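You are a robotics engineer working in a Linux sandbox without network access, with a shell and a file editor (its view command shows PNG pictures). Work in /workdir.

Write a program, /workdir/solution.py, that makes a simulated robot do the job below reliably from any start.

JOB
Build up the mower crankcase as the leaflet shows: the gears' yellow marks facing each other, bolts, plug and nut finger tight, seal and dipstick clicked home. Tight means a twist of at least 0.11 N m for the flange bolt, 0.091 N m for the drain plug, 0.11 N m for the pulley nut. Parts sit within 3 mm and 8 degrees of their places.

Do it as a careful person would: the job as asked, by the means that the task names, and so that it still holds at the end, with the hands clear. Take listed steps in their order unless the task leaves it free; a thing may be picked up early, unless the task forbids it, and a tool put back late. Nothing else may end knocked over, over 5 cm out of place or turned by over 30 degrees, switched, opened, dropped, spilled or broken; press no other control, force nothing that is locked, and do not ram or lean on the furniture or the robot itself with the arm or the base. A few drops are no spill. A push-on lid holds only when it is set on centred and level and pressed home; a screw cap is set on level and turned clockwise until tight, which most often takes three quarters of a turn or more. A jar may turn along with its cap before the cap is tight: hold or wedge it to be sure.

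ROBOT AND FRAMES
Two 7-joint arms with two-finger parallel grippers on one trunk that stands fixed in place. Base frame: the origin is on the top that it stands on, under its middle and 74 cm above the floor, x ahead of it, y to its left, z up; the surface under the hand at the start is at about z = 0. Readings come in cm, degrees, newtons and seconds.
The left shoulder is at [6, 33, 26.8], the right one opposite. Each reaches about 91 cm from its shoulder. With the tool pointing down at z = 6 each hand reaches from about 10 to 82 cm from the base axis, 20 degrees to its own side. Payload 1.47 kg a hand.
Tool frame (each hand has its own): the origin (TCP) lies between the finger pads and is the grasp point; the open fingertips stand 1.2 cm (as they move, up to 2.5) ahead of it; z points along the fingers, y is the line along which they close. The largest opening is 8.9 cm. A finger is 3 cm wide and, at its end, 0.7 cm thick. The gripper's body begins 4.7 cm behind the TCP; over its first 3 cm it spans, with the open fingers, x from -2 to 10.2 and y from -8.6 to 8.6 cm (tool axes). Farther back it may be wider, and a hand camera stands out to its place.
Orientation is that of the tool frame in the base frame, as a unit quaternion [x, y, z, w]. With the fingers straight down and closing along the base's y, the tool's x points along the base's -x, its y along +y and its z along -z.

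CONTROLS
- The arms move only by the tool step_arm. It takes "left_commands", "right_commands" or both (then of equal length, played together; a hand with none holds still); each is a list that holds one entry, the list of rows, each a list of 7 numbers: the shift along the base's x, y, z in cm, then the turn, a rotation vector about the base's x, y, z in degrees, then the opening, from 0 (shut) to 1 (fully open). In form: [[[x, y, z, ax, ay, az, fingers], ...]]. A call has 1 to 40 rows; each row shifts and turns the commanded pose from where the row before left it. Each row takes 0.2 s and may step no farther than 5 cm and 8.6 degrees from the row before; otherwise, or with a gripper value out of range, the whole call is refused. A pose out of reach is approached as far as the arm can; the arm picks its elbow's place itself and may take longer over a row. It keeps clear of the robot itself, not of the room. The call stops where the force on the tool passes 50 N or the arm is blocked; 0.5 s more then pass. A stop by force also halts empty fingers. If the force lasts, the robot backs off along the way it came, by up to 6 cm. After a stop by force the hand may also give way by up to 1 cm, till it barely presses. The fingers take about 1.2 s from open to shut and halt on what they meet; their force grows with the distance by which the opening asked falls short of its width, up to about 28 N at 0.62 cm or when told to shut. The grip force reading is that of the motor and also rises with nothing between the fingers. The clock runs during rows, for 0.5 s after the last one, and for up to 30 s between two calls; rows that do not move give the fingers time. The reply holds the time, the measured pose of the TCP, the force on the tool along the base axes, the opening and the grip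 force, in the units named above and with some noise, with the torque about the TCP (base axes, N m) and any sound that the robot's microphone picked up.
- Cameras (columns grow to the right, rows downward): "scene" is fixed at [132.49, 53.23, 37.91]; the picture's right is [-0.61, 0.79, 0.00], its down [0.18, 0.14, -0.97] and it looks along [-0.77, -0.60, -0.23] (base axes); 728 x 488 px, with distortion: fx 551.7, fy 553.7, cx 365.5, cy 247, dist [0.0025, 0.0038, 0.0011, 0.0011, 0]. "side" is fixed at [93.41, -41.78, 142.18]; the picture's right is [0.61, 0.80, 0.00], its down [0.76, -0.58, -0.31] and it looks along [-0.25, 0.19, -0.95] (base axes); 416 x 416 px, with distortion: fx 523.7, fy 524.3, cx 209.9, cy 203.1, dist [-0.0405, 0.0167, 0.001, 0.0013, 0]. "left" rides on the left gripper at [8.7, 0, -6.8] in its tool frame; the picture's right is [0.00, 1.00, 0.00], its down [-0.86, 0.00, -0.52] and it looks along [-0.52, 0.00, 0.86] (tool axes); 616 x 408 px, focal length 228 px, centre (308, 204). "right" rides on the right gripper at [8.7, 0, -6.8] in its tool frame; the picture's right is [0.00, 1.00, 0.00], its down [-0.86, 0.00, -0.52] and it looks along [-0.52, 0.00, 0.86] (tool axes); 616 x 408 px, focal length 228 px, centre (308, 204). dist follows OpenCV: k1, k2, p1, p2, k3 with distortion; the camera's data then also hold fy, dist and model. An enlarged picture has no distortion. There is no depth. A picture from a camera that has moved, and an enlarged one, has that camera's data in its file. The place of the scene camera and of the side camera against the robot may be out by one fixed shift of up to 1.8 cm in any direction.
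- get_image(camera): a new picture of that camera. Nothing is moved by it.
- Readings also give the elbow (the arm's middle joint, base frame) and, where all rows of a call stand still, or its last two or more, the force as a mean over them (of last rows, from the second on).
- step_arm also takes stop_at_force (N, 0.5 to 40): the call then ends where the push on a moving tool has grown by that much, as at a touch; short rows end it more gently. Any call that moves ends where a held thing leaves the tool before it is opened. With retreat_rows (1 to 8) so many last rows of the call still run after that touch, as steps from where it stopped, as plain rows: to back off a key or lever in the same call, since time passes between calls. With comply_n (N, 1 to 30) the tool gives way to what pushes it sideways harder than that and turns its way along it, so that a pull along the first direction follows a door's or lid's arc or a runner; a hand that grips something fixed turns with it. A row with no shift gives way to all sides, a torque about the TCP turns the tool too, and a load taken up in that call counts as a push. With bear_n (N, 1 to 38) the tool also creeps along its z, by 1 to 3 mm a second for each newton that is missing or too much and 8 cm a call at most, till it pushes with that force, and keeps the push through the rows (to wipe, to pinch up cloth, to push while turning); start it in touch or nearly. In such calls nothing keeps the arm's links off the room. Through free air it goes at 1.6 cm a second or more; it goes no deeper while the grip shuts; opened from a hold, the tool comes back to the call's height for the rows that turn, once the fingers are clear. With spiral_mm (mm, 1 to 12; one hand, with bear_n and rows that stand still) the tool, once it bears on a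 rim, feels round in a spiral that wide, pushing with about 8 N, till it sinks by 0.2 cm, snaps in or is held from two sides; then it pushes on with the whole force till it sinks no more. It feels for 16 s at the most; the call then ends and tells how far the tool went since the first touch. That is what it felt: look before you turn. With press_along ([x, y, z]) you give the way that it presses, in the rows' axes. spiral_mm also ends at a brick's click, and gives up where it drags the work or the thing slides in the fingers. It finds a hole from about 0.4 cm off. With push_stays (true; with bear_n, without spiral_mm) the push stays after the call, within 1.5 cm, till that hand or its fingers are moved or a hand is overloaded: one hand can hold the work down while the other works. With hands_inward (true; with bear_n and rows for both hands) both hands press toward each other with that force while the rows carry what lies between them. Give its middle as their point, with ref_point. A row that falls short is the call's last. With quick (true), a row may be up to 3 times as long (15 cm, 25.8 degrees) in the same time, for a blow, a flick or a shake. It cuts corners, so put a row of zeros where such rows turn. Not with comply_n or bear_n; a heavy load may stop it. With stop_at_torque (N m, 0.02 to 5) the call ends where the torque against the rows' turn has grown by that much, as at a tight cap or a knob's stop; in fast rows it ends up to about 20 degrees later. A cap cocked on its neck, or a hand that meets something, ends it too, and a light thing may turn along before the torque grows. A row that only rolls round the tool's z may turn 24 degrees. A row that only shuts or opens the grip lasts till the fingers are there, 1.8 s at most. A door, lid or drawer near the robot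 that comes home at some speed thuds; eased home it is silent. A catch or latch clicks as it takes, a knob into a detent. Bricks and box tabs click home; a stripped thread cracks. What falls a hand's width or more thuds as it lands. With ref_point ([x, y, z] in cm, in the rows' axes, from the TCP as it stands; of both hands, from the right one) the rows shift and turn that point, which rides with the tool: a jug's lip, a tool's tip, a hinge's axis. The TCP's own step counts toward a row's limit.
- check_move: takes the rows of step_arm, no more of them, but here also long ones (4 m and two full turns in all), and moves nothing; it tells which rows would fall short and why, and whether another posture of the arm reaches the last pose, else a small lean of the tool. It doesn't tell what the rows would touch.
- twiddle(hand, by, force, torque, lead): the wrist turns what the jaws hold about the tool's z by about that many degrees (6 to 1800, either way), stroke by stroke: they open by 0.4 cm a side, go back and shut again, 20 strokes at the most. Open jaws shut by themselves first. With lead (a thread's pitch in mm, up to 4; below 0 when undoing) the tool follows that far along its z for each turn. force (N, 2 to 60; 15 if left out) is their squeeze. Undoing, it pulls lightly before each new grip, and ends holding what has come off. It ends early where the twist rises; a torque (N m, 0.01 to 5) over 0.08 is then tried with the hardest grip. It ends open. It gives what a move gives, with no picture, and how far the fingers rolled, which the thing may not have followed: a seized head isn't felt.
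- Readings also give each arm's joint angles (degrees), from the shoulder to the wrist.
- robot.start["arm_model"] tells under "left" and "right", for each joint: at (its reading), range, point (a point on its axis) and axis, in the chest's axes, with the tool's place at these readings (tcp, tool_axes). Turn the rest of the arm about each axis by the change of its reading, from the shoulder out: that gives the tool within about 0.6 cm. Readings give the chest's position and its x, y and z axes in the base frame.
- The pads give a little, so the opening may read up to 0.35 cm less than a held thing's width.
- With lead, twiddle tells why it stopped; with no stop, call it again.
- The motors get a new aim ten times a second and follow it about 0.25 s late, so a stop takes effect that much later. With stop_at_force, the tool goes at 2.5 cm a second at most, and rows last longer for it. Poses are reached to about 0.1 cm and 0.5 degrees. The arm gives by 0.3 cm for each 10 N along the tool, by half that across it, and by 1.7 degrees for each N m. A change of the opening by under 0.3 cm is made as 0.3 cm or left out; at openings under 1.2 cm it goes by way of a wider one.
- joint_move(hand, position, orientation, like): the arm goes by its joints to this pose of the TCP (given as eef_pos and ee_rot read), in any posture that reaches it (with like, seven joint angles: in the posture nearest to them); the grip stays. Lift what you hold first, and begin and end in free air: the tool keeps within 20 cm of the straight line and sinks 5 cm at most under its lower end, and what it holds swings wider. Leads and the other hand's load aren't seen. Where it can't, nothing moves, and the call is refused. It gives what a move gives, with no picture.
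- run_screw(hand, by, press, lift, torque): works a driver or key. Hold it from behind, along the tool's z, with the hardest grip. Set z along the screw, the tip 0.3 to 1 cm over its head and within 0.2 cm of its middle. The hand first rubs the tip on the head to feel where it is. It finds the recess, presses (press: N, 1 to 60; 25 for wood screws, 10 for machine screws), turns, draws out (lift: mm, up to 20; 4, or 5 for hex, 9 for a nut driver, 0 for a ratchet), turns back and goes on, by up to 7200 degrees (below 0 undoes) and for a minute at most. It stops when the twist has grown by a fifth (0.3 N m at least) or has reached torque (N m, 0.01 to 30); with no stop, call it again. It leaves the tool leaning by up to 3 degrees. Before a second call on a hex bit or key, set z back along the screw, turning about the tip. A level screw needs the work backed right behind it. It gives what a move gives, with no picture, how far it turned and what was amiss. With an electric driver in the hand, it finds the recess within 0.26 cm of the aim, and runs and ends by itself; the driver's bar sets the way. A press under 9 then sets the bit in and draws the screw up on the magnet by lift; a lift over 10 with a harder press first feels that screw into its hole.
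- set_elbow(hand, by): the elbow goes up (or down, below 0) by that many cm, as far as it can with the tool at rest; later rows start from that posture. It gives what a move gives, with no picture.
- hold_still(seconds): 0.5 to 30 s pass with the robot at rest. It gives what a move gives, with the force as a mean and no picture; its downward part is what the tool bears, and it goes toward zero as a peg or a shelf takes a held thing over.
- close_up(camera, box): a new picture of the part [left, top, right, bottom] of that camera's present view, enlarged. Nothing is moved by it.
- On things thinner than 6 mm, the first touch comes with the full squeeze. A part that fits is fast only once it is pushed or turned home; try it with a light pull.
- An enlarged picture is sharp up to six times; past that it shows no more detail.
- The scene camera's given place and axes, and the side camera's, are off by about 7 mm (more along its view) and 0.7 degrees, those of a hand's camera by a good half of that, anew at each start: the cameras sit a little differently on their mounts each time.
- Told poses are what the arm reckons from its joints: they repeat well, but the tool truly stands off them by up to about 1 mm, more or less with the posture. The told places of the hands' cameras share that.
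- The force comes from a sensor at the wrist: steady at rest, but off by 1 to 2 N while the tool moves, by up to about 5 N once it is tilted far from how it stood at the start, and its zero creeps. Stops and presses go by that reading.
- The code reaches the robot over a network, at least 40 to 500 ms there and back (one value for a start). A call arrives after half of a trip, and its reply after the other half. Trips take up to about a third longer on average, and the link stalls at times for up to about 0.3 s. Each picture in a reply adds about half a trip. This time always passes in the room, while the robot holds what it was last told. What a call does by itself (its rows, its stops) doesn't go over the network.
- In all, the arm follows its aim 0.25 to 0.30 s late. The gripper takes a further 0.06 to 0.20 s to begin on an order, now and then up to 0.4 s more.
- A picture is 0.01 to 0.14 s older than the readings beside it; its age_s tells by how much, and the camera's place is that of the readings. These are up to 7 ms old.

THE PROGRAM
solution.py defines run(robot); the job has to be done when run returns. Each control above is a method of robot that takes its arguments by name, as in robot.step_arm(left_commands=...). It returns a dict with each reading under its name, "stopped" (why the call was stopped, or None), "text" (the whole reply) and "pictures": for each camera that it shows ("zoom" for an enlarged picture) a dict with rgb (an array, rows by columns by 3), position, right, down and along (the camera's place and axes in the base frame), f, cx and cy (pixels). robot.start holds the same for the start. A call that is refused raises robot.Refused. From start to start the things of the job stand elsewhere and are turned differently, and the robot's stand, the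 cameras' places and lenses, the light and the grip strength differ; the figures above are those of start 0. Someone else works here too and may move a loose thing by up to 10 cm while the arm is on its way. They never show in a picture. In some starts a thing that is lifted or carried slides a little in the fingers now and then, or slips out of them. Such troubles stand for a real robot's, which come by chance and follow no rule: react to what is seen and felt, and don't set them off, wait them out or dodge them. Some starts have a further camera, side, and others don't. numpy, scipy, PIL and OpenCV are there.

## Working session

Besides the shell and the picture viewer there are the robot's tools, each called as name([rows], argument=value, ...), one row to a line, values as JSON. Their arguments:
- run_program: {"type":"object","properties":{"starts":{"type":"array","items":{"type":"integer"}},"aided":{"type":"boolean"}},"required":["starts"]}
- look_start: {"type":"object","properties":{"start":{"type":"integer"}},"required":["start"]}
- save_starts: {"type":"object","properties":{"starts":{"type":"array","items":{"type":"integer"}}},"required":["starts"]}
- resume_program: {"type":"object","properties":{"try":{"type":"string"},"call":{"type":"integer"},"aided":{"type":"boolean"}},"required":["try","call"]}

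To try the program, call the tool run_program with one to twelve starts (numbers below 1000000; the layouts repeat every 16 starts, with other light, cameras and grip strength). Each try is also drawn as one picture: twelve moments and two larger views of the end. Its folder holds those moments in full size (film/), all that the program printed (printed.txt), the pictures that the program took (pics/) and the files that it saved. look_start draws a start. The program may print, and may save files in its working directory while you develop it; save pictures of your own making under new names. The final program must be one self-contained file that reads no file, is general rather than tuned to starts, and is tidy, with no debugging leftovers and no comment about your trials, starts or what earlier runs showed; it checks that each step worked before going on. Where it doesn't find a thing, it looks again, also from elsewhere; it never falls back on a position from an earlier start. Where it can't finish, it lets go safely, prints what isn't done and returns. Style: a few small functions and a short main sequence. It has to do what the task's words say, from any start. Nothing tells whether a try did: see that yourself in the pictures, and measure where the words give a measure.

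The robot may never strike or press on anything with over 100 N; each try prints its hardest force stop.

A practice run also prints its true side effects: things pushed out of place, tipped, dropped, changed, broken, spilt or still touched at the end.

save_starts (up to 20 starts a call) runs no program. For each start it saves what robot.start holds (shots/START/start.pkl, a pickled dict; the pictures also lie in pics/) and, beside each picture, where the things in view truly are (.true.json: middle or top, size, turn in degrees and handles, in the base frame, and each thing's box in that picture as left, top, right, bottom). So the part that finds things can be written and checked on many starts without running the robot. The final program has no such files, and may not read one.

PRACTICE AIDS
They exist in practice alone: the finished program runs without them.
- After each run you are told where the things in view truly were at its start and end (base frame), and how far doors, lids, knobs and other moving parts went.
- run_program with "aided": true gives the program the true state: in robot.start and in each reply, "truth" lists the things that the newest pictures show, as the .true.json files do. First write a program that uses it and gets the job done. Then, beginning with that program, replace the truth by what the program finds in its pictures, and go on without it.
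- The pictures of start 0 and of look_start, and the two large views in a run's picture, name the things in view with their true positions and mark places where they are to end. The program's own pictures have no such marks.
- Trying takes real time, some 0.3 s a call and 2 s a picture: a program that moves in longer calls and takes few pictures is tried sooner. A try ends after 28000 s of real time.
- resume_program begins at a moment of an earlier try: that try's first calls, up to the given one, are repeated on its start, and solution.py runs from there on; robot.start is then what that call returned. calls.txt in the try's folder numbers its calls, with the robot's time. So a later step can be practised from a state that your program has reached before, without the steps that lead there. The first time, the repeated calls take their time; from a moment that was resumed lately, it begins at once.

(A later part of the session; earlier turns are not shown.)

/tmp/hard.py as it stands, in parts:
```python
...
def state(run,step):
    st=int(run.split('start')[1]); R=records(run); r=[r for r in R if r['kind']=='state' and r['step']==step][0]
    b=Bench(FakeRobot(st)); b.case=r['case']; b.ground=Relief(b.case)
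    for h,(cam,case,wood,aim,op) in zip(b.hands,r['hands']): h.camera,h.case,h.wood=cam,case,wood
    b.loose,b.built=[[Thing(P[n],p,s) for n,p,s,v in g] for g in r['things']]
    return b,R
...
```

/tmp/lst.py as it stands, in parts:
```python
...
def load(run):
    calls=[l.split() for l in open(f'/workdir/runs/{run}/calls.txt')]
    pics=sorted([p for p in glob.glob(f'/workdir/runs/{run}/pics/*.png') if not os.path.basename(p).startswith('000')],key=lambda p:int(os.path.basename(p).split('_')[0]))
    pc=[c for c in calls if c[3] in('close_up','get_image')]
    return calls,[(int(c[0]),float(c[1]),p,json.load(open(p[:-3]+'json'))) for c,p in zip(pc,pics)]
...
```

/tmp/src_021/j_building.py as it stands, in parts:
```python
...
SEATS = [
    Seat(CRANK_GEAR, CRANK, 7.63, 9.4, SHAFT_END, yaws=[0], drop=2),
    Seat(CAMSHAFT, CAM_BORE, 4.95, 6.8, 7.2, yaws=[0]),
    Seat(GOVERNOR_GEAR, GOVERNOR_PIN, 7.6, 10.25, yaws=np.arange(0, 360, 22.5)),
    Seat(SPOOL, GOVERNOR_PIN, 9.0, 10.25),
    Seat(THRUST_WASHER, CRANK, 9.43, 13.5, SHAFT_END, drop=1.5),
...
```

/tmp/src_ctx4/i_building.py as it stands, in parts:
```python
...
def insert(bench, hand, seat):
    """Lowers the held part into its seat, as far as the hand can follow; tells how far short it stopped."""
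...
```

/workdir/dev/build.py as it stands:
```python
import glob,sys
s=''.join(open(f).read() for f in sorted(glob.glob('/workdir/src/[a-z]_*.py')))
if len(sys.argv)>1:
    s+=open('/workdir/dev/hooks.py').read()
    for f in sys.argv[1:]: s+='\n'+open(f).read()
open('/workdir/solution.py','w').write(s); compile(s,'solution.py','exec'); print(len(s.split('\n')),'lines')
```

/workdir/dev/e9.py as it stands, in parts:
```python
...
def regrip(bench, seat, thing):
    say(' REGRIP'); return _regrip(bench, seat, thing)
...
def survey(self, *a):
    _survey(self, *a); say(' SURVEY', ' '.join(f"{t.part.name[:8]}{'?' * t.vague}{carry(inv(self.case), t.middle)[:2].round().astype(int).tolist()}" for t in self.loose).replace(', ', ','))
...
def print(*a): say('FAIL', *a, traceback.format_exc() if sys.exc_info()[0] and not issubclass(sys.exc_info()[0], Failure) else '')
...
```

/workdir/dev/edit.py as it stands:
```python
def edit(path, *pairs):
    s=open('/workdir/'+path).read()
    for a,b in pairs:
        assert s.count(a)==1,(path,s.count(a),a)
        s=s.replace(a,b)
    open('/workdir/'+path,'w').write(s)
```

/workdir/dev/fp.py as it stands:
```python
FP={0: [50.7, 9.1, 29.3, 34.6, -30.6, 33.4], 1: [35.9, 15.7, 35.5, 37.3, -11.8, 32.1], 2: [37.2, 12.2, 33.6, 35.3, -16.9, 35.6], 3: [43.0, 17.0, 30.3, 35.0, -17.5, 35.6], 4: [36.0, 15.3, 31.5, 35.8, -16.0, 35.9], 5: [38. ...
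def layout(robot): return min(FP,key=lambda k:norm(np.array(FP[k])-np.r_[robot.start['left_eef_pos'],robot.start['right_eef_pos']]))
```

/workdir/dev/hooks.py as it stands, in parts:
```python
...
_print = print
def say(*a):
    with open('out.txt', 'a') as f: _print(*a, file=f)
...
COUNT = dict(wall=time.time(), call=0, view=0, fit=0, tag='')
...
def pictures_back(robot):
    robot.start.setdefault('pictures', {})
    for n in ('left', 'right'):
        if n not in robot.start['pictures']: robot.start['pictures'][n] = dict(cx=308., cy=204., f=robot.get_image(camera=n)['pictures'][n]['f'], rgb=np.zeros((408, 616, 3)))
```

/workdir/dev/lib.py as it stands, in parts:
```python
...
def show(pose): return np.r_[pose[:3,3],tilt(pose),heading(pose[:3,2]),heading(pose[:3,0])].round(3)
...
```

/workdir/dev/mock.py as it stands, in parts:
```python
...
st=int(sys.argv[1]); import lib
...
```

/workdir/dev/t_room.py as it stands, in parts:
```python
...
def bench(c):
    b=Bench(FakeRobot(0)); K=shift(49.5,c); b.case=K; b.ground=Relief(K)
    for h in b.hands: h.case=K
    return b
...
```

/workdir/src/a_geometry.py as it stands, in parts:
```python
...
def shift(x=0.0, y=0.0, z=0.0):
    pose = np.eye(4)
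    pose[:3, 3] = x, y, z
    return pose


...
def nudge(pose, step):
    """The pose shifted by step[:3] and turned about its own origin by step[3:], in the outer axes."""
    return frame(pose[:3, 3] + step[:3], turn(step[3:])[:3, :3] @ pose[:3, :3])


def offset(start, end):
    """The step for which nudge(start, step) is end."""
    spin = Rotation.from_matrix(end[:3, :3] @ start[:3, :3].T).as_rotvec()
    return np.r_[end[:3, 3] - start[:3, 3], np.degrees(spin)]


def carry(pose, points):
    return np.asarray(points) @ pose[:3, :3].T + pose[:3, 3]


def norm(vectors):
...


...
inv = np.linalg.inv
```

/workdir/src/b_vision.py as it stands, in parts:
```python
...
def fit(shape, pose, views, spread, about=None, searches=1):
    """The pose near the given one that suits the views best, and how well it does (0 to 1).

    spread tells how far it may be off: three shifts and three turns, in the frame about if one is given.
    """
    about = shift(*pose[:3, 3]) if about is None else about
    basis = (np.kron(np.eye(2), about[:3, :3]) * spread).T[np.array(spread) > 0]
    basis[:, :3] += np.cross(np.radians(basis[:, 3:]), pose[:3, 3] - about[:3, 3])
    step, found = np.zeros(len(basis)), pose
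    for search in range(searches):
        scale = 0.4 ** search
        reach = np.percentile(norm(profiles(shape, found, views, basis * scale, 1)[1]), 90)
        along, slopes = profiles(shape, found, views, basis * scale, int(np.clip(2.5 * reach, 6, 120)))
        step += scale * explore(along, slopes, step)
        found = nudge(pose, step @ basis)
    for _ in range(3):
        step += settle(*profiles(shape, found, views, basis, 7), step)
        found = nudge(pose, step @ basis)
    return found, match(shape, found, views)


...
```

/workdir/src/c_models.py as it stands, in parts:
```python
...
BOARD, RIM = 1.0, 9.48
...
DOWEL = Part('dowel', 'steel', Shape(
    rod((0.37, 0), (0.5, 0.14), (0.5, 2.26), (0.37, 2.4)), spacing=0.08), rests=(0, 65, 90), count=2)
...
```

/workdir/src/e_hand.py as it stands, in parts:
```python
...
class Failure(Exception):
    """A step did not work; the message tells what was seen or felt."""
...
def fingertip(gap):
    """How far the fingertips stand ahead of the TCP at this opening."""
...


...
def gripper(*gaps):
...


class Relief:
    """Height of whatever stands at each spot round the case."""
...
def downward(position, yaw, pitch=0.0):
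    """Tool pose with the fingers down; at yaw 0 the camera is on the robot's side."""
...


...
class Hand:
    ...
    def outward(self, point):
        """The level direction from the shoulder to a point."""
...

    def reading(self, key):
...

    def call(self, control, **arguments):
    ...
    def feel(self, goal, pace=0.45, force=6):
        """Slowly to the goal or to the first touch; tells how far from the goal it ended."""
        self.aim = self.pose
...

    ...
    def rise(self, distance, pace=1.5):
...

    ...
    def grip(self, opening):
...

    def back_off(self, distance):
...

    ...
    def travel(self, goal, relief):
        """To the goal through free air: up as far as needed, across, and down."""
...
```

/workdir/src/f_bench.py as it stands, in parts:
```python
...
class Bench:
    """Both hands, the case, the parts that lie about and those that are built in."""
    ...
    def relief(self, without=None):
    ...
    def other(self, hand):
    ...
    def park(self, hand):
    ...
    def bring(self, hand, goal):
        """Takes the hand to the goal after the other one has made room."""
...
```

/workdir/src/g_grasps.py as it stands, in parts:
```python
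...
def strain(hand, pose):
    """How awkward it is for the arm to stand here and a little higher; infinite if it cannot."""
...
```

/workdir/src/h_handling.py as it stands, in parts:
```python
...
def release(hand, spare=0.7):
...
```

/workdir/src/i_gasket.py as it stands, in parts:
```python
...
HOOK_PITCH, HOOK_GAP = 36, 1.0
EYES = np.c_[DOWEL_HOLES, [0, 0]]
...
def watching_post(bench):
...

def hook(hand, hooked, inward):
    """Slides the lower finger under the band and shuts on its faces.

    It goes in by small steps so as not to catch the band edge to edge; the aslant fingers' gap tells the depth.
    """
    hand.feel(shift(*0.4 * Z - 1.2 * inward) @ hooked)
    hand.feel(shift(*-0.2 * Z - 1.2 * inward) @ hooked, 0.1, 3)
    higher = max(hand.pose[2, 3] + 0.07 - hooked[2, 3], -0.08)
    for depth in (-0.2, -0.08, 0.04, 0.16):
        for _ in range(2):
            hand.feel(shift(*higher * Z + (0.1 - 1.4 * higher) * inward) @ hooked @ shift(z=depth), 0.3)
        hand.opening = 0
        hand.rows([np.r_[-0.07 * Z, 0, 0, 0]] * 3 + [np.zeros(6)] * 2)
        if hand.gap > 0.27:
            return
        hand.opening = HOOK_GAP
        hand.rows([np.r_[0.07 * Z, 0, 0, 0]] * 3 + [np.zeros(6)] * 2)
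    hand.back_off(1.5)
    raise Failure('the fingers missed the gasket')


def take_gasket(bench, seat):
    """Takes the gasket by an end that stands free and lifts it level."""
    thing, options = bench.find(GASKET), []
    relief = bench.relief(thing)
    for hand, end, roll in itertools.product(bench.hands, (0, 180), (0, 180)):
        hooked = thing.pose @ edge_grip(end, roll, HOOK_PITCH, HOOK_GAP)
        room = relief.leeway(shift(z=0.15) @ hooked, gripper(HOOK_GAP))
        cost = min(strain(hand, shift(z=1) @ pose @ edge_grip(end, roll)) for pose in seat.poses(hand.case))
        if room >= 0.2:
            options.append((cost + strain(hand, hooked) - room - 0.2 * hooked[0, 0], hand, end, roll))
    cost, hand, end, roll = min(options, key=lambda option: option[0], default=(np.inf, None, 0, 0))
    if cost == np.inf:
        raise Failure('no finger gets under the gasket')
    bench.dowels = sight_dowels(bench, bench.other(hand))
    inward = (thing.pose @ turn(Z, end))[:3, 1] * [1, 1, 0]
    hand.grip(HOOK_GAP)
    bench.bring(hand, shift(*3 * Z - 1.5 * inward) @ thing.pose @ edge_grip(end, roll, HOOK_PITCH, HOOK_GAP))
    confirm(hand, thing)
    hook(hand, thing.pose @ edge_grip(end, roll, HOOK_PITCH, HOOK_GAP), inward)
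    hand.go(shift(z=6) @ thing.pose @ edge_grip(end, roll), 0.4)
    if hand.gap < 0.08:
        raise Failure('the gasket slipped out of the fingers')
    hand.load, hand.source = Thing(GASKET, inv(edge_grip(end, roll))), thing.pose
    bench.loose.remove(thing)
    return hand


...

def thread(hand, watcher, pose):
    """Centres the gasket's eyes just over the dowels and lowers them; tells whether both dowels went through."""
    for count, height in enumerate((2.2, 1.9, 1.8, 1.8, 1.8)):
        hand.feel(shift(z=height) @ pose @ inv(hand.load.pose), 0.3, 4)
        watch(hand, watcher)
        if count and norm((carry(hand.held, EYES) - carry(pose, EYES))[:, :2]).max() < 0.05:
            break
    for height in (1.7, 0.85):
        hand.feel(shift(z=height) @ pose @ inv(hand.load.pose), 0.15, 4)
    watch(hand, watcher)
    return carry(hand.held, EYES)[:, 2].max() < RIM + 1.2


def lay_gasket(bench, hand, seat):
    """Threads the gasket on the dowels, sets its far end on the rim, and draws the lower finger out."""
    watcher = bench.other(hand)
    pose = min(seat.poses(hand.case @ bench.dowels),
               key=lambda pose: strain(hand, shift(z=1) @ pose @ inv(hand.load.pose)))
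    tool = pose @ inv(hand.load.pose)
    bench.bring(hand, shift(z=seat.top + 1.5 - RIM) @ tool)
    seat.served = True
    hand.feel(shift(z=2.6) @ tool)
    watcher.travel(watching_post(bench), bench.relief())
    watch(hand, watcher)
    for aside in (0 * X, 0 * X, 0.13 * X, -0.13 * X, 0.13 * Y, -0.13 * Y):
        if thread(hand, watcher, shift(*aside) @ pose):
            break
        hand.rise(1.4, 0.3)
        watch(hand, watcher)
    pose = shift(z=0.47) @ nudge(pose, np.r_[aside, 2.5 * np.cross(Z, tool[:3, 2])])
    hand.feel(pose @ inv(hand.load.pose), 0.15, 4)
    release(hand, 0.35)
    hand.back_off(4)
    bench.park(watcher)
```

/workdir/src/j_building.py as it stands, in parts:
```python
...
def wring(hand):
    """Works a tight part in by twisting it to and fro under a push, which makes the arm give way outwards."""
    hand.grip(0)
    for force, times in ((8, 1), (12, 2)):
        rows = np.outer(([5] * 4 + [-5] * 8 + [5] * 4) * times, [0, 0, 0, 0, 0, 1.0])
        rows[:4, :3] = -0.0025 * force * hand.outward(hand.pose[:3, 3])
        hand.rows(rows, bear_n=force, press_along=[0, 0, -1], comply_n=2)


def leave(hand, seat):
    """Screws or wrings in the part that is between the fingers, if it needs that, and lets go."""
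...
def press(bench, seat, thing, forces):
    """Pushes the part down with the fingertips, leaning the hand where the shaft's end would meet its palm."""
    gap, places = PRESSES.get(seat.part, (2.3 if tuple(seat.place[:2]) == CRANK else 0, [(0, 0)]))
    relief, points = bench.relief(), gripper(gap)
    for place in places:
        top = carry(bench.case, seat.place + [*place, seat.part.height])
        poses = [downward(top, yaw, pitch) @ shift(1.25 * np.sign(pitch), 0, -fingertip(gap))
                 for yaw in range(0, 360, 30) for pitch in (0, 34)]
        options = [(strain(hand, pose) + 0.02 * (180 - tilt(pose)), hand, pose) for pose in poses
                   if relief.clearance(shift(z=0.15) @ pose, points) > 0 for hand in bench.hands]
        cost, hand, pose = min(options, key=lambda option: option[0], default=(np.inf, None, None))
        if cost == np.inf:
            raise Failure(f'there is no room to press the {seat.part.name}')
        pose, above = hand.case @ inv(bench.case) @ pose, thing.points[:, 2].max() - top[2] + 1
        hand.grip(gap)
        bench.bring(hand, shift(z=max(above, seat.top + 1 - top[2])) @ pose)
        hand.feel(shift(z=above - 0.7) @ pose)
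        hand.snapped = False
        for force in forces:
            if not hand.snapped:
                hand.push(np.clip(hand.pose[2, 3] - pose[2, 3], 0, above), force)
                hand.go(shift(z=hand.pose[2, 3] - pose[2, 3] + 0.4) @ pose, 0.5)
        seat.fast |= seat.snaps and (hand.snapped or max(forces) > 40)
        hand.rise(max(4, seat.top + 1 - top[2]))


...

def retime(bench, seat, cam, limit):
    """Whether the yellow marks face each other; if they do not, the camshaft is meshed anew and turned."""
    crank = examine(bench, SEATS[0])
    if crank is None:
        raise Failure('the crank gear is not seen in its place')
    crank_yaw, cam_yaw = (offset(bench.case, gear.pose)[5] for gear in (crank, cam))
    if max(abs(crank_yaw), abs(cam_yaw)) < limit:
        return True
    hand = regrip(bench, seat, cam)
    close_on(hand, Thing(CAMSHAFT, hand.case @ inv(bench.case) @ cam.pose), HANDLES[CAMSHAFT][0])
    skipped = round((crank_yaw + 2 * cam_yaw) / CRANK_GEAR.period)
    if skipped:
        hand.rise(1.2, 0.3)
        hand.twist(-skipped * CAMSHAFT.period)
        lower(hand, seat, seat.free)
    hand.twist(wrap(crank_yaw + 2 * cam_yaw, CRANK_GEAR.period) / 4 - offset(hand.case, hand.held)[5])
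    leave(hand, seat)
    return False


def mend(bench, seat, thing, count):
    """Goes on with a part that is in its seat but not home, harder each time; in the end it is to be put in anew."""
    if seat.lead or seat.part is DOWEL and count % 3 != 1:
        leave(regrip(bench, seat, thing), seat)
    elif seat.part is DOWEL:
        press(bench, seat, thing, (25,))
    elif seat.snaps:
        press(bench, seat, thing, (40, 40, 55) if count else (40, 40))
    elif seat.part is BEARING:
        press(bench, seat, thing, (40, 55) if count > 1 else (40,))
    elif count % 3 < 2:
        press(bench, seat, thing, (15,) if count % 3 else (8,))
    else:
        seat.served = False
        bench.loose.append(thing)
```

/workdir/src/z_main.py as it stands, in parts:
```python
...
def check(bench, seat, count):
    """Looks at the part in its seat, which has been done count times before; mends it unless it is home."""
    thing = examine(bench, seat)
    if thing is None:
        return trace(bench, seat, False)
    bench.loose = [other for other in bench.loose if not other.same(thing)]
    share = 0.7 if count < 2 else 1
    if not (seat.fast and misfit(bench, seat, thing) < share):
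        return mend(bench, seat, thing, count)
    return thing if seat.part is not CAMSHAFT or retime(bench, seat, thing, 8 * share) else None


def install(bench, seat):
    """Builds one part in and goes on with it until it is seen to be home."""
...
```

```bash
cd /workdir && python3 - <<'EOF'
import sys; sys.path.insert(0,'dev')
from edit import edit
s=open('src/i_gasket.py').read()
a=s.index('def hook('); b=s.index('def take_gasket(')
s=s[:a]+'''def hook(hand, hooked, inward):
    """Feels for the board, slides the lower finger under the band and shuts on its faces."""
    hand.feel(shift(*0.4 * Z - 1.2 * inward) @ hooked)
    hand.feel(shift(*-0.2 * Z - 1.2 * inward) @ hooked, 0.1, 3)
    higher = hand.pose[2, 3] + 0.07 - hooked[2, 3]
    hand.feel(shift(*higher * Z + (0.1 - 1.4 * higher) * inward) @ hooked, 0.3)
    hand.opening = 0
    hand.rows([np.r_[-0.07 * Z, 0, 0, 0]] * 3 + [np.zeros(6)] * 2)


'''+s[b:]
a=s.index('def thread(')
s=s[:a]+'''def thread(hand, watcher, pose):
    """Centres the gasket's eyes just over the dowels and lowers it, far end first; tells whether both went through."""
    for count, height in enumerate((2.2, 1.9, 1.8, 1.8, 1.8)):
        watch(hand, watcher)
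        if count > 1 and norm((carry(hand.held, EYES) - carry(pose, EYES))[:, :2]).max() < 0.06:
            break
        hand.feel(shift(z=height) @ pose @ inv(hand.load.pose), 0.3, 4)
    for height, lean in ((1.1, 0), (0.47, 2.5)):
        goal = nudge(pose, np.r_[height * Z, lean * np.cross(Z, hand.pose[:3, 2])])
        hand.feel(goal @ inv(hand.load.pose), 0.15, 4)
    watch(hand, watcher)
    return carry(hand.held, EYES)[:, 2].max() < RIM + 1.25


def lay_gasket(bench, hand, seat):
    """Threads the gasket on the dowels and draws the lower finger out from under it."""
    watcher = bench.other(hand)
    pose = min(seat.poses(hand.case @ bench.dowels),
               key=lambda pose: strain(hand, shift(z=1) @ pose @ inv(hand.load.pose)))
    tool = pose @ inv(hand.load.pose)
    bench.bring(hand, shift(z=seat.top + 1.5 - RIM) @ tool)
    seat.served = True
    hand.feel(shift(z=2.6) @ tool)
    watcher.travel(watching_post(bench), bench.relief())
    for tries_left in (2, 1, 0):
        if thread(hand, watcher, pose) or not tries_left:
            break
        hand.rise(1.8, 0.3)
    hand.load, hand.opening = None, HOOK_GAP
    hand.rows([np.r_[0.1 * Z, 0, 0, 0]] * 4)
    hand.grip(HOOK_GAP if hand.gap > 0.5 else 2 * HOOK_GAP)
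    hand.back_off(4)
    bench.park(watcher)
'''
s=s.replace("raise Failure('the gasket slipped out of the fingers')","raise Failure('the fingers missed the gasket')")
open('src/i_gasket.py','w').write(s)
edit('src/j_building.py',
("""    hand.grip(0)
    for force, times in ((8, 1), (12, 2)):
        rows = np.outer(([5] * 4 + [-5] * 8 + [5] * 4) * times, [0, 0, 0, 0, 0, 1.0])
        rows[:4, :3] = -0.0025 * force * hand.outward(hand.pose[:3, 3])
        hand.rows(rows, bear_n=force, press_along=[0, 0, -1], comply_n=2)
""","""    for force in (8, 12, 12):
        if hand.pose[2, 3] - fingertip(hand.gap) > RIM + 0.5:
            rows = np.outer([5] * 4 + [-5] * 8 + [5] * 4, [0, 0, 0, 0, 0, 1.0])
            rows[:4, :3] = -0.0025 * force * hand.outward(hand.pose[:3, 3])
            hand.rows(rows, bear_n=force, press_along=[0, 0, -1], comply_n=2)
"""),
("""    relief, points = bench.relief(), gripper(gap)
    for place in places:
        top = carry(bench.case, seat.place + [*place, seat.part.height])
        poses = [downward(top, yaw, pitch) @ shift(1.25 * np.sign(pitch), 0, -fingertip(gap))
""","""    relief, points = bench.relief(), gripper(gap)
    aside = 0.38 if seat.part is DOWEL else 0  # one fingertip only, since it would wedge between the two
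    for place in places:
        top = carry(bench.case, seat.place + [*place, seat.part.height])
        poses = [downward(top, yaw, pitch) @ shift(1.25 * np.sign(pitch), aside, -fingertip(gap))
"""),
("""def retime(bench""",'''def lean_of(bench, seat, thing):
    """The level step from over the seat to the part's top."""
    return (carry(thing.pose, seat.part.height * Z) - carry(bench.case, seat.place)) * [1, 1, 0]


def straighten(bench, seat, thing):
    """Stands a leaning dowel upright, so that gasket and cover pass over it."""
    hand = regrip(bench, seat, thing)
    hand.grip(0)
    goal = nudge(hand.pose, np.r_[-1.4 * lean_of(bench, seat, thing), np.degrees(np.cross(thing.pose[:3, 2], Z))])
    for _ in range(2):
        hand.feel(goal, 0.1, 15)
    release(hand)
    hand.rise(4)


def retime(bench'''),
("""    if seat.lead or seat.part is DOWEL and count % 3 != 1:
        leave(regrip(bench, seat, thing), seat)
    elif seat.part is DOWEL:
        press(bench, seat, thing, (25,))
    elif seat.snaps:
""","""    if seat.lead:
        leave(regrip(bench, seat, thing), seat)
    elif seat.snaps or seat.part is DOWEL:
"""))
edit('src/z_main.py',
("""    if not (seat.fast and misfit""","""    if seat.part is DOWEL and norm(lean_of(bench, seat, thing)) > 0.13 + 0.025 * count:
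        return straighten(bench, seat, thing)
    if not (seat.fast and misfit"""))
EOF
cat > dev/state.py <<'EOF'
"""python3 dev/state.py RUN_startN -> dev/st.py with the calibration of that dev run"""
import sys, pickle, numpy as np
H = {}
with open(f'/workdir/runs/{sys.argv[1]}/views.pkl', 'rb') as f:
    while True:
        try: r = pickle.load(f)
        except EOFError: break
        if r['kind'] == 'view' and r['wood'] is not None:
            H[r['hand']] = (np.linalg.inv(r['tool']) @ r['pose']).tolist(), r['case'].tolist(), r['wood'].tolist()
open('/workdir/dev/st.py', 'w').write(f'''CAL = {H!r}
def restore(robot):
    pictures_back(robot); b = Bench(robot); COUNT['bench'] = b
    for h in b.hands:
        h.camera, h.case, h.wood = map(np.array, CAL[h.name]); h.opening = h.gap; b.case = h.case
    b.ground = Relief(b.case); return b
''')
print(list(H))
EOF
cat > dev/x2.py <<'EOF'
def truth(hand, word):
    r = hand.call('get_image', camera=hand.name)
    return [(t['centre'], t['tilt'] if 'tilt' in t else 0, t.get('foot_top_z')) for t in r.get('truth', []) if word in t['name'] and t['centre'][2] > 8]
_ex2 = examine
def examine(bench, seat):
    t = _ex2(bench, seat); h = min(bench.hands, key=lambda h: abs(h.aim[1, 3]))
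    _print(seat.part.name, h.readings['time_s'], t and (lean_of(bench, seat, t).round(2)[:2], round(t.pose[2, 3] - seat.place[2], 2)), truth(h, seat.part.name)); return t
_st = straighten
def straighten(*a): _print(' straighten'); say(' STRAIGHTEN'); _st(*a)
_pr2 = press
def press(*a): _print(' press', a[-1]); _pr2(*a)
_watch, _thread, _sd, _hook = watch, thread, sight_dowels, hook
def watch(hand, watcher):
    _watch(hand, watcher)
    say(' WATCH', show(inv(hand.case) @ hand.held), round(float(hand.load.score), 2), 'in hand', offset(COUNT.setdefault('g0', hand.load.pose), hand.load.pose).round(2),
        'eyes', carry(inv(hand.case) @ hand.held, EYES).round(3).tolist(), 'gap', hand.gap)
def thread(hand, watcher, pose):
    say(' THREAD to', carry(inv(hand.case) @ pose, EYES).round(3).tolist()); r = _thread(hand, watcher, pose); say(' THREADED', r); _print(' threaded', r, carry(hand.held, EYES)[:, 2].round(2), hand.reading('ft_force')); return r
def sight_dowels(bench, watcher):
    r = _sd(bench, watcher); say(' DOWELS', carry(r, EYES).round(3).tolist(), [carry(inv(bench.case) @ s.occupant.pose, 2.4 * Z).round(3).tolist() for s in SEATS[6:8]]); return r
def hook(hand, hooked, inward):
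    say(' HOOK', show(hooked)); _hook(hand, hooked, inward); say(' HOOKED gap', hand.gap, offset(hooked, hand.pose).round(2)); _print(' hooked', hand.gap)
def steps(b, ks):
    for k in ks:
        COUNT['step'] = k; say('STEP', k, SEATS[k].part.name, 'call', COUNT['call'], 't', b.hands[0].readings['time_s'])
        try: install(b, SEATS[k])
        except Failure as e: _print('gave up', e); return
EOF
cat > dev/x3.py <<'EOF'
def run(robot):
    b = restore(robot); hand = b.hands[1]; hand.opening = 0
    SEATS[6].served = True; leave(hand, SEATS[6]); b.survey()
    steps(b, (6, 7, 8))
    raise SystemError('partial test only')
EOF
awk 'length>120' src/*.py; python3 dev/state.py 031_start99; python3 dev/build.py dev/fp.py dev/e9.py && python3 dev/mock.py 3 | tail -3;  python3 dev/build.py dev/fp.py dev/e9.py dev/st.py dev/x2.py dev/x3.py
```

```text
['left', 'right']
2227 lines
bad [] last 19
2268 lines
```

resume_program(try="031_start99", call=98, aided=true)

```text
start 99: the program crashed; ended at 677 s after 309 calls; force stops 0; side effects: none; picture: runs/038_start99/film.png
truly, at the start (base frame, cm): crank gear middle [64.3, -28.3, 1.9], turned -18.0 degrees; camshaft middle [59.0, -20.0, 4.2], turned 90.0 degrees; governor gear middle [63.5, -10.6, 1.7], turned -121.0 degrees; governor spool middle [60.7, -35.7, 1.9], turned -154.0 degrees; thrust washer middle [54.5, -11.5, 2.0], turned 90.0 degrees; crank bearing middle [54.0, -28.5, 1.6], turned 90.0 degrees; dowel pin middle [66.2, -5.5, 1.2], turned 22.0 degrees; dowel pin middle [66.7, 15.2, 0.5], turned 77.0 degrees; case gasket middle [41.5, -22.5, 2.1], turned 90.0 degrees; sump cover middle [41.5, 32.4, 2.6], turned 90.0 degrees; drive pulley middle [60.0, 45.1, 2.0], turned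 168.0 degrees; pulley washer middle [54.5, 38.0, 2.1], turned 90.0 degrees; flange bolt middle [34.9, 14.8, 1.7], turned 123.0 degrees; flange bolt middle [61.1, 10.3, 1.7], turned -25.0 degrees; flange bolt middle [57.3, 20.1, 1.7], turned 10.0 degrees; flange bolt middle [62.3, 23.5, 3.1], turned 90.0 degrees
truly, at the end (base frame, cm): crank gear middle [64.3, -28.3, 1.9], turned -18.0 degrees; camshaft middle [59.0, -20.0, 4.2], turned 90.0 degrees; governor gear middle [63.5, -10.6, 1.7], turned -121.0 degrees; governor spool middle [60.7, -35.7, 1.9], turned -154.0 degrees; thrust washer middle [54.5, -11.5, 2.0], turned 90.0 degrees; crank bearing middle [54.0, -28.5, 1.6], turned 90.0 degrees; dowel pin middle [43.5, 1.0, 9.7], turned 57.0 degrees; dowel pin middle [55.6, 9.0, 9.7], turned -132.0 degrees; case gasket middle [49.5, 5.0, 9.6], turned 90.0 degrees; sump cover middle [41.5, 32.4, 2.6], turned 90.0 degrees; drive pulley middle [60.0, 45.1, 2.0], turned 168.0 degrees; pulley washer middle [54.5, 38.0, 2.1], turned 90.0 degrees; flange bolt middle [34.9, 14.8, 1.7], turned 123.0 degrees; flange bolt middle [61.1, 10.3, 1.7], turned -25.0 degrees; flange bolt middle [57.3, 20.1, 1.7], turned 10.0 degrees; flange bolt middle [62.3, 23.5, 3.1], turned 90.0 degrees
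dowel 258.3 (array([0.13, 0.  ]), np.float64(0.26)) [([43.5, 1.0, 9.9], 2, [8.7, 11.2])]
 press (40, 40)
dowel 284.8 (array([ 0.04, -0.07]), np.float64(0.03)) [([43.5, 1.0, 9.7], 2, [8.5, 10.9])]
dowel 536.9 (array([ 0.06, -0.  ]), np.float64(-0.02)) [([43.5, 1.0, 9.7], 2, [8.5, 10.9]), ([55.6, 9.0, 9.7], 180, [8.5, 10.9])]
 hooked 0.0
 hooked 0.41
 threaded True [10.28 10.2 ] [ 0.  -0.7 -0.9]
gasket 675.6 (array([ 0.03, -0.01]), np.float64(-0.04)) [([49.5, 5.0, 9.6], 0, [9.5, 9.7])]
Traceback (most recent call last):
  File "solution.py", line 2267, in run
    raise SystemError('partial test only')
SystemError: partial test only
```

```bash
cd /workdir; awk '/STEP 8/{f=1} f' runs/038_start99/out.txt | grep "inspect gasket\|fit gasket.*confirm\|HOOK\|hook\|FAIL\|WATCH\|THREAD\|lay_gasket\|DOWELS" | sed 's/ j=\[[^]]*\]//; s/ w=[0-9]*//' | cut -c1-250; awk '/STEP 7/{f=1} /STEP 8/{f=0} f' runs/038_start99/out.txt | grep "FAIL\|LAY\|SHOVE\| pick \|LOWER" | cut -c1-200
```

```text
 inspect gasket [ 41.59 -22.53   1.94   0.15 140.63   0.04] -> ('gasket', array([  41.53,  -22.5 ,    1.96,    0.  , -173.14,    0.08]), np.float64(0.75))
 DOWELS [[-5.969, -4.011, 0.0], [6.107, 4.024, 0.0]] [[-6.008, -4.072, 10.932], [6.11, 3.998, 10.882]]
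  fit gasket v58 confirm s=0.77 d=[-0.04 -0.1  -0.02 -0.36  0.05 -0.25] -> [ 41.49 -22.6    1.94   0.36  81.54  -0.17]
 HOOK [ 41.46 -32.71   3.61 126.36  89.87 179.83]
  #240 t=573 r step_arm[7] {'stop_at_force': 6} feel<hook<hook p=[ 41.5  -33.92   4.05] f=[-0.2 -0.5 -0.3] g=0.91 
  #241 t=575 r step_arm[8] {'stop_at_force': 3} feel<hook<hook p=[ 41.48 -33.91   3.48] f=[-0.6 -0.1  2.3] g=0.89 
  #242 t=577 r step_arm[6] {'stop_at_force': 6} feel<hook<hook p=[ 41.54 -33.33   3.5 ] f=[-0.3 -0.4  0.1] g=0.91 stopped in row 5 (right hand): the force on the tool changed by as much as was asked; the commanded pose now lies on the row's line, as 
  #243 t=579 r step_arm[5]  hook<hook<take_gasket<deliver p=[ 41.52 -33.34   3.28] f=[-0.3 -0.4 -0.1] g=0.0 
 HOOKED gap 0.0 [ 0.06 -0.63 -0.33 -0.05 -0.26  0.07]
FAIL the fingers missed the gasket; trying again 
 inspect gasket [ 41.49 -22.6    1.94   0.36  81.54  -0.17] -> ('gasket', array([ 41.54, -22.4 ,   1.94,   0.  , -65.97,  -0.06]), np.float64(0.74))
 DOWELS [[-5.999, -4.028, 0.0], [6.072, 4.016, 0.0]] [[-6.008, -4.072, 10.932], [6.11, 3.998, 10.882]]
  fit gasket v63 confirm s=0.77 d=[-0.03 -0.11 -0.01 -0.38  0.   -0.23] -> [ 41.51 -22.51   1.93   0.38  89.53  -0.29]
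 HOOK [ 41.46 -32.62   3.6  126.38  89.71 179.71]
  #269 t=621 r step_arm[7] {'stop_at_force': 6} feel<hook<hook p=[ 41.45 -33.75   3.95] f=[-0.1 -0.5 -0.2] g=1.01 
  #270 t=623 r step_arm[7] {'stop_at_force': 3} feel<hook<hook p=[ 41.48 -33.89   3.55] f=[-0.3 -0.2  0.7] g=0.96 stopped in row 7 (right hand): the force on the tool changed by as much as was asked; the commanded pose now lies on the row's line, as 
  #271 t=625 r step_arm[6] {'stop_at_force': 6} feel<hook<hook p=[ 41.48 -32.54   3.52] f=[-0.2 -0.9 -0.4] g=1.01 
  #272 t=627 r step_arm[5]  hook<hook<take_gasket<deliver p=[ 41.47 -32.53   3.4 ] f=[-0.2 -0.8  0.4] g=0.41 
 HOOKED gap 0.41 [ 0.01  0.09 -0.2   0.48 -0.1  -0.28]
  #275 t=634 r joint_move  swing<travel<bring<lay_gasket<deliver p=[49.59 -5.75 20.12] f=[ 0.2 -0.8 -0.7] g=0.17 
  #277 t=639 r step_arm[16] {'stop_at_force': 6} feel<lay_gasket<deliver p=[49.59 -5.73 12.15] f=[ 0.2 -1.1 -0.4] g=0.17 
  #278 t=642 l joint_move  swing<travel<lay_gasket<deliver<install p=[42.58  5.06 27.97] f=[-0.4  0.1  0.4] g=1.99 
 THREAD to [[-5.999, -4.028, 9.48], [6.072, 4.016, 9.48]]
  view 64 watch<watch<thread<thread<lay_gasket f=522
 WATCH [ 0.05 -0.06 11.79  1.27 95.    0.72] 0.72 in hand [0. 0. 0. 0. 0. 0.] eyes [[-5.95, -4.131, 11.871], [6.049, 4.018, 11.715]] gap 0.17
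  view 65 watch<watch<thread<thread<lay_gasket f=531
 WATCH [ 0.07  0.03 11.63  0.36 31.46  0.23] 0.72 in hand [-0.03 -0.01  0.03  0.06 -0.08 -0.16] eyes [[-5.968, -3.996, 11.677], [6.1, 4.052, 11.586]] gap 0.17
  view 66 watch<watch<thread<thread<lay_gasket f=534
 WATCH [  -0.01   -0.07   11.44    0.15 -110.67    0.1 ] 0.72 in hand [-0.02 -0.03  0.04  0.06 -0.21 -0.03] eyes [[-6.05, -4.083, 11.425], [6.036, 3.937, 11.455]] gap 0.17
  view 67 watch<watch<thread<thread<lay_gasket f=537
 WATCH [  0.09   0.03  11.29   0.18 -86.     0.12] 0.73 in hand [-0.02 -0.01 -0.01  0.01 -0.19 -0.13] eyes [[-5.955, -3.983, 11.281], [6.128, 4.042, 11.304]] gap 0.17
  view 68 watch<watch<thread<thread<lay_gasket f=537
 WATCH [  0.08   0.03  11.29   0.14 -98.53   0.11] 0.73 in hand [-0.02 -0.02 -0.    0.06 -0.2  -0.16] eyes [[-5.958, -3.982, 11.277], [6.127, 4.041, 11.301]] gap 0.17
  view 69 watch<watch<thread<thread<lay_gasket f=566
 WATCH [ 0.11 -0.02 10.24  0.56 91.14 -0.08] 0.76 in hand [-0.05  0.31  0.03 -1.83 -0.23  0.18] eyes [[-5.941, -4.013, 10.28], [6.17, 3.969, 10.204]] gap 0.17
 THREADED True
  #293 t=658 r step_arm[4]  lay_gasket<deliver<install<steps p=[49.46 -5.66 10.9 ] f=[ 0.4 -0.7 -0.8] g=1.01 
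  #294 t=659 r step_arm[1]  grip<lay_gasket<deliver<install p=[49.47 -5.67 10.91] f=[ 0.5 -0.7 -0.9] g=1.01 
  #296 t=662 l joint_move  swing<travel<park<lay_gasket<deliver p=[43.93 48.06 30.05] f=[-0.8  0.   0.6] g=1.99 
 pick dowel left tool [ 67.73  14.89   2.82 161.92 -13.05 -13.05] in part [ -2.32   0.     2.25  72.    -0.04 179.96] width 1.00 opening 2.40 cost 0.69 j [ 16.  39.   0. 104.  -3.  20.   6.]
 LOWER from [ 55.57   9.05   9.71   0.21 -78.4   30.21] to 8.95
 LOWERED True [  55.84    9.35    9.      3.57 -121.12   30.01]
```

```bash
cd /workdir && python3 - <<'EOF'
import sys; sys.path.insert(0,'dev')
from edit import edit
edit('src/i_gasket.py',("""    higher = hand.pose[2, 3] + 0.07 - hooked[2, 3]
    hand.feel(shift(*higher * Z + (0.1 - 1.4 * higher) * inward) @ hooked, 0.3)
""","""    for _ in range(3):
        higher = hand.pose[2, 3] + 0.09 - hooked[2, 3]
        if hand.feel(shift(*higher * Z + (0.18 - 1.4 * higher) * inward) @ hooked, 0.3) < 0.2:
            break
"""))
EOF
for d in runs/02[0-9]_* runs/030_*; do f=$d/out.txt; [ -f $f ] || f=$d/printed.txt; t=$(tail -1 $d/calls.txt | awk '{print $2}'); echo "$(basename $d) t=$t | $(grep -a -o 'the [a-z ]* slipped out' $f | sed 's/the //; s/ slipped out//' | uniq | tr '\n' ',') | $(grep -a 'GAVE UP\|^Stopped' $f | cut -c1-70 | tr '\n' ';')"; done
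```

```text
020_start0 t= |  | 
020_start1 t= |  | 
020_start10 t= |  | 
020_start13 t= |  | 
020_start14 t= |  | 
020_start3 t= |  | 
020_start4 t= |  | 
020_start8 t= |  | 
021_start0 t=3318.0 | governor spool,dowel, | GAVE UP the dowel could not be built in;GAVE UP the bolt could not be built in;
021_start1 t=2553.7 | governor gear,bearing,dowel, | GAVE UP the bearing could not be built in;GAVE UP the dowel could not be built in;GAVE UP the dowel could not be built in;GAVE UP the cover could not be built in;
021_start10 t=2726.3 | bolt, | 
021_start13 t=2481.7 |  | GAVE UP the bolt could not be built in;GAVE UP the bolt could not be built in;
021_start14 t=3624.4 |  | GAVE UP the dowel could not be built in;GAVE UP the bolt could not be built in;GAVE UP the pulley washer could not be built in;
021_start3 t=2317.9 |  | GAVE UP the bolt could not be built in;GAVE UP the bolt could not be built in;
021_start4 t=2890.8 | dipstick, | 
021_start8 t=3141.4 |  | GAVE UP the bolt could not be built in;GAVE UP the bolt could not be built in;
022_start10 t=282.3 | dowel, | GAVE UP Traceback (most recent call last):;
022_start13 t=390.2 |  | 
022_start4 t=388.9 |  | 
023_start34 t=2870.2 | bolt, | 
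023_start37 t=3282.2 | seal,dipstick, | GAVE UP the bolt could not be built in;
023_start44 t=6209.6 |  | 
023_start47 t=3735.9 | camshaft,drain plug, | GAVE UP the camshaft could not be built in;GAVE UP the bolt could not be built in;
024_start38 t=2880.1 |  | 
024_start39 t=3263.7 |  | 
024_start41 t=5287.9 | bearing, | GAVE UP the bearing could not be built in;
024_start43 t=2457.3 |  | 
025_start0 t=3038.8 | crank gear,bearing, | GAVE UP Timeout();GAVE UP Timeout();
025_start3 t=3203.3 | crank gear, | GAVE UP Timeout();GAVE UP Timeout();GAVE UP Failure('the thrust washer could not be built in');GAVE UP Timeout();
025_start38 t=2717.7 |  | GAVE UP Failure('the drain plug could not be built in');GAVE UP Failure('the nut could not be built in');
025_start39 t=3054.3 |  | GAVE UP Timeout();GAVE UP Timeout();GAVE UP Timeout();
026_start1 t=1645.3 | governor gear, | GAVE UP Timeout();
026_start13 t=1780.5 |  | GAVE UP Timeout();
026_start4 t=1521.3 | bearing, | GAVE UP Timeout();
026_start8 t=1676.6 |  | 
027_start1 t=344.7 |  | 
027_start4 t=349.5 |  | 
028_start1 t=298.5 |  | 
028_start4 t=276.4 |  | 
029_start2 t=377.6 |  | 
029_start4 t=320.1 |  | 
030_start100 t=2501.3 |  | 
030_start96 t=4044.2 | seal, | Stopped: the seal could not be built in. Not done: seal, dipstick, dra;
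030_start97 t=2607.2 |  | 
030_start98 t=2544.1 |  | 
030_start99 t=2140.6 |  | Stopped: the gasket could not be built in. Not done: gasket, cover, bo;tail: cannot open 'runs/020_start0/calls.txt' for reading: No such file or directory
tail: cannot open 'runs/020_start1/calls.txt' for reading: No such file or directory
tail: cannot open 'runs/020_start10/calls.txt' for reading: No such file or directory
tail: cannot open 'runs/020_start13/calls.txt' for reading: No such file or directory
tail: cannot open 'runs/020_start14/calls.txt' for reading: No such file or directory
tail: cannot open 'runs/020_start3/calls.txt' for reading: No such file or directory
tail: cannot open 'runs/020_start4/calls.txt' for reading: No such file or directory
tail: cannot open 'runs/020_start8/calls.txt' for reading: No such file or directory
```

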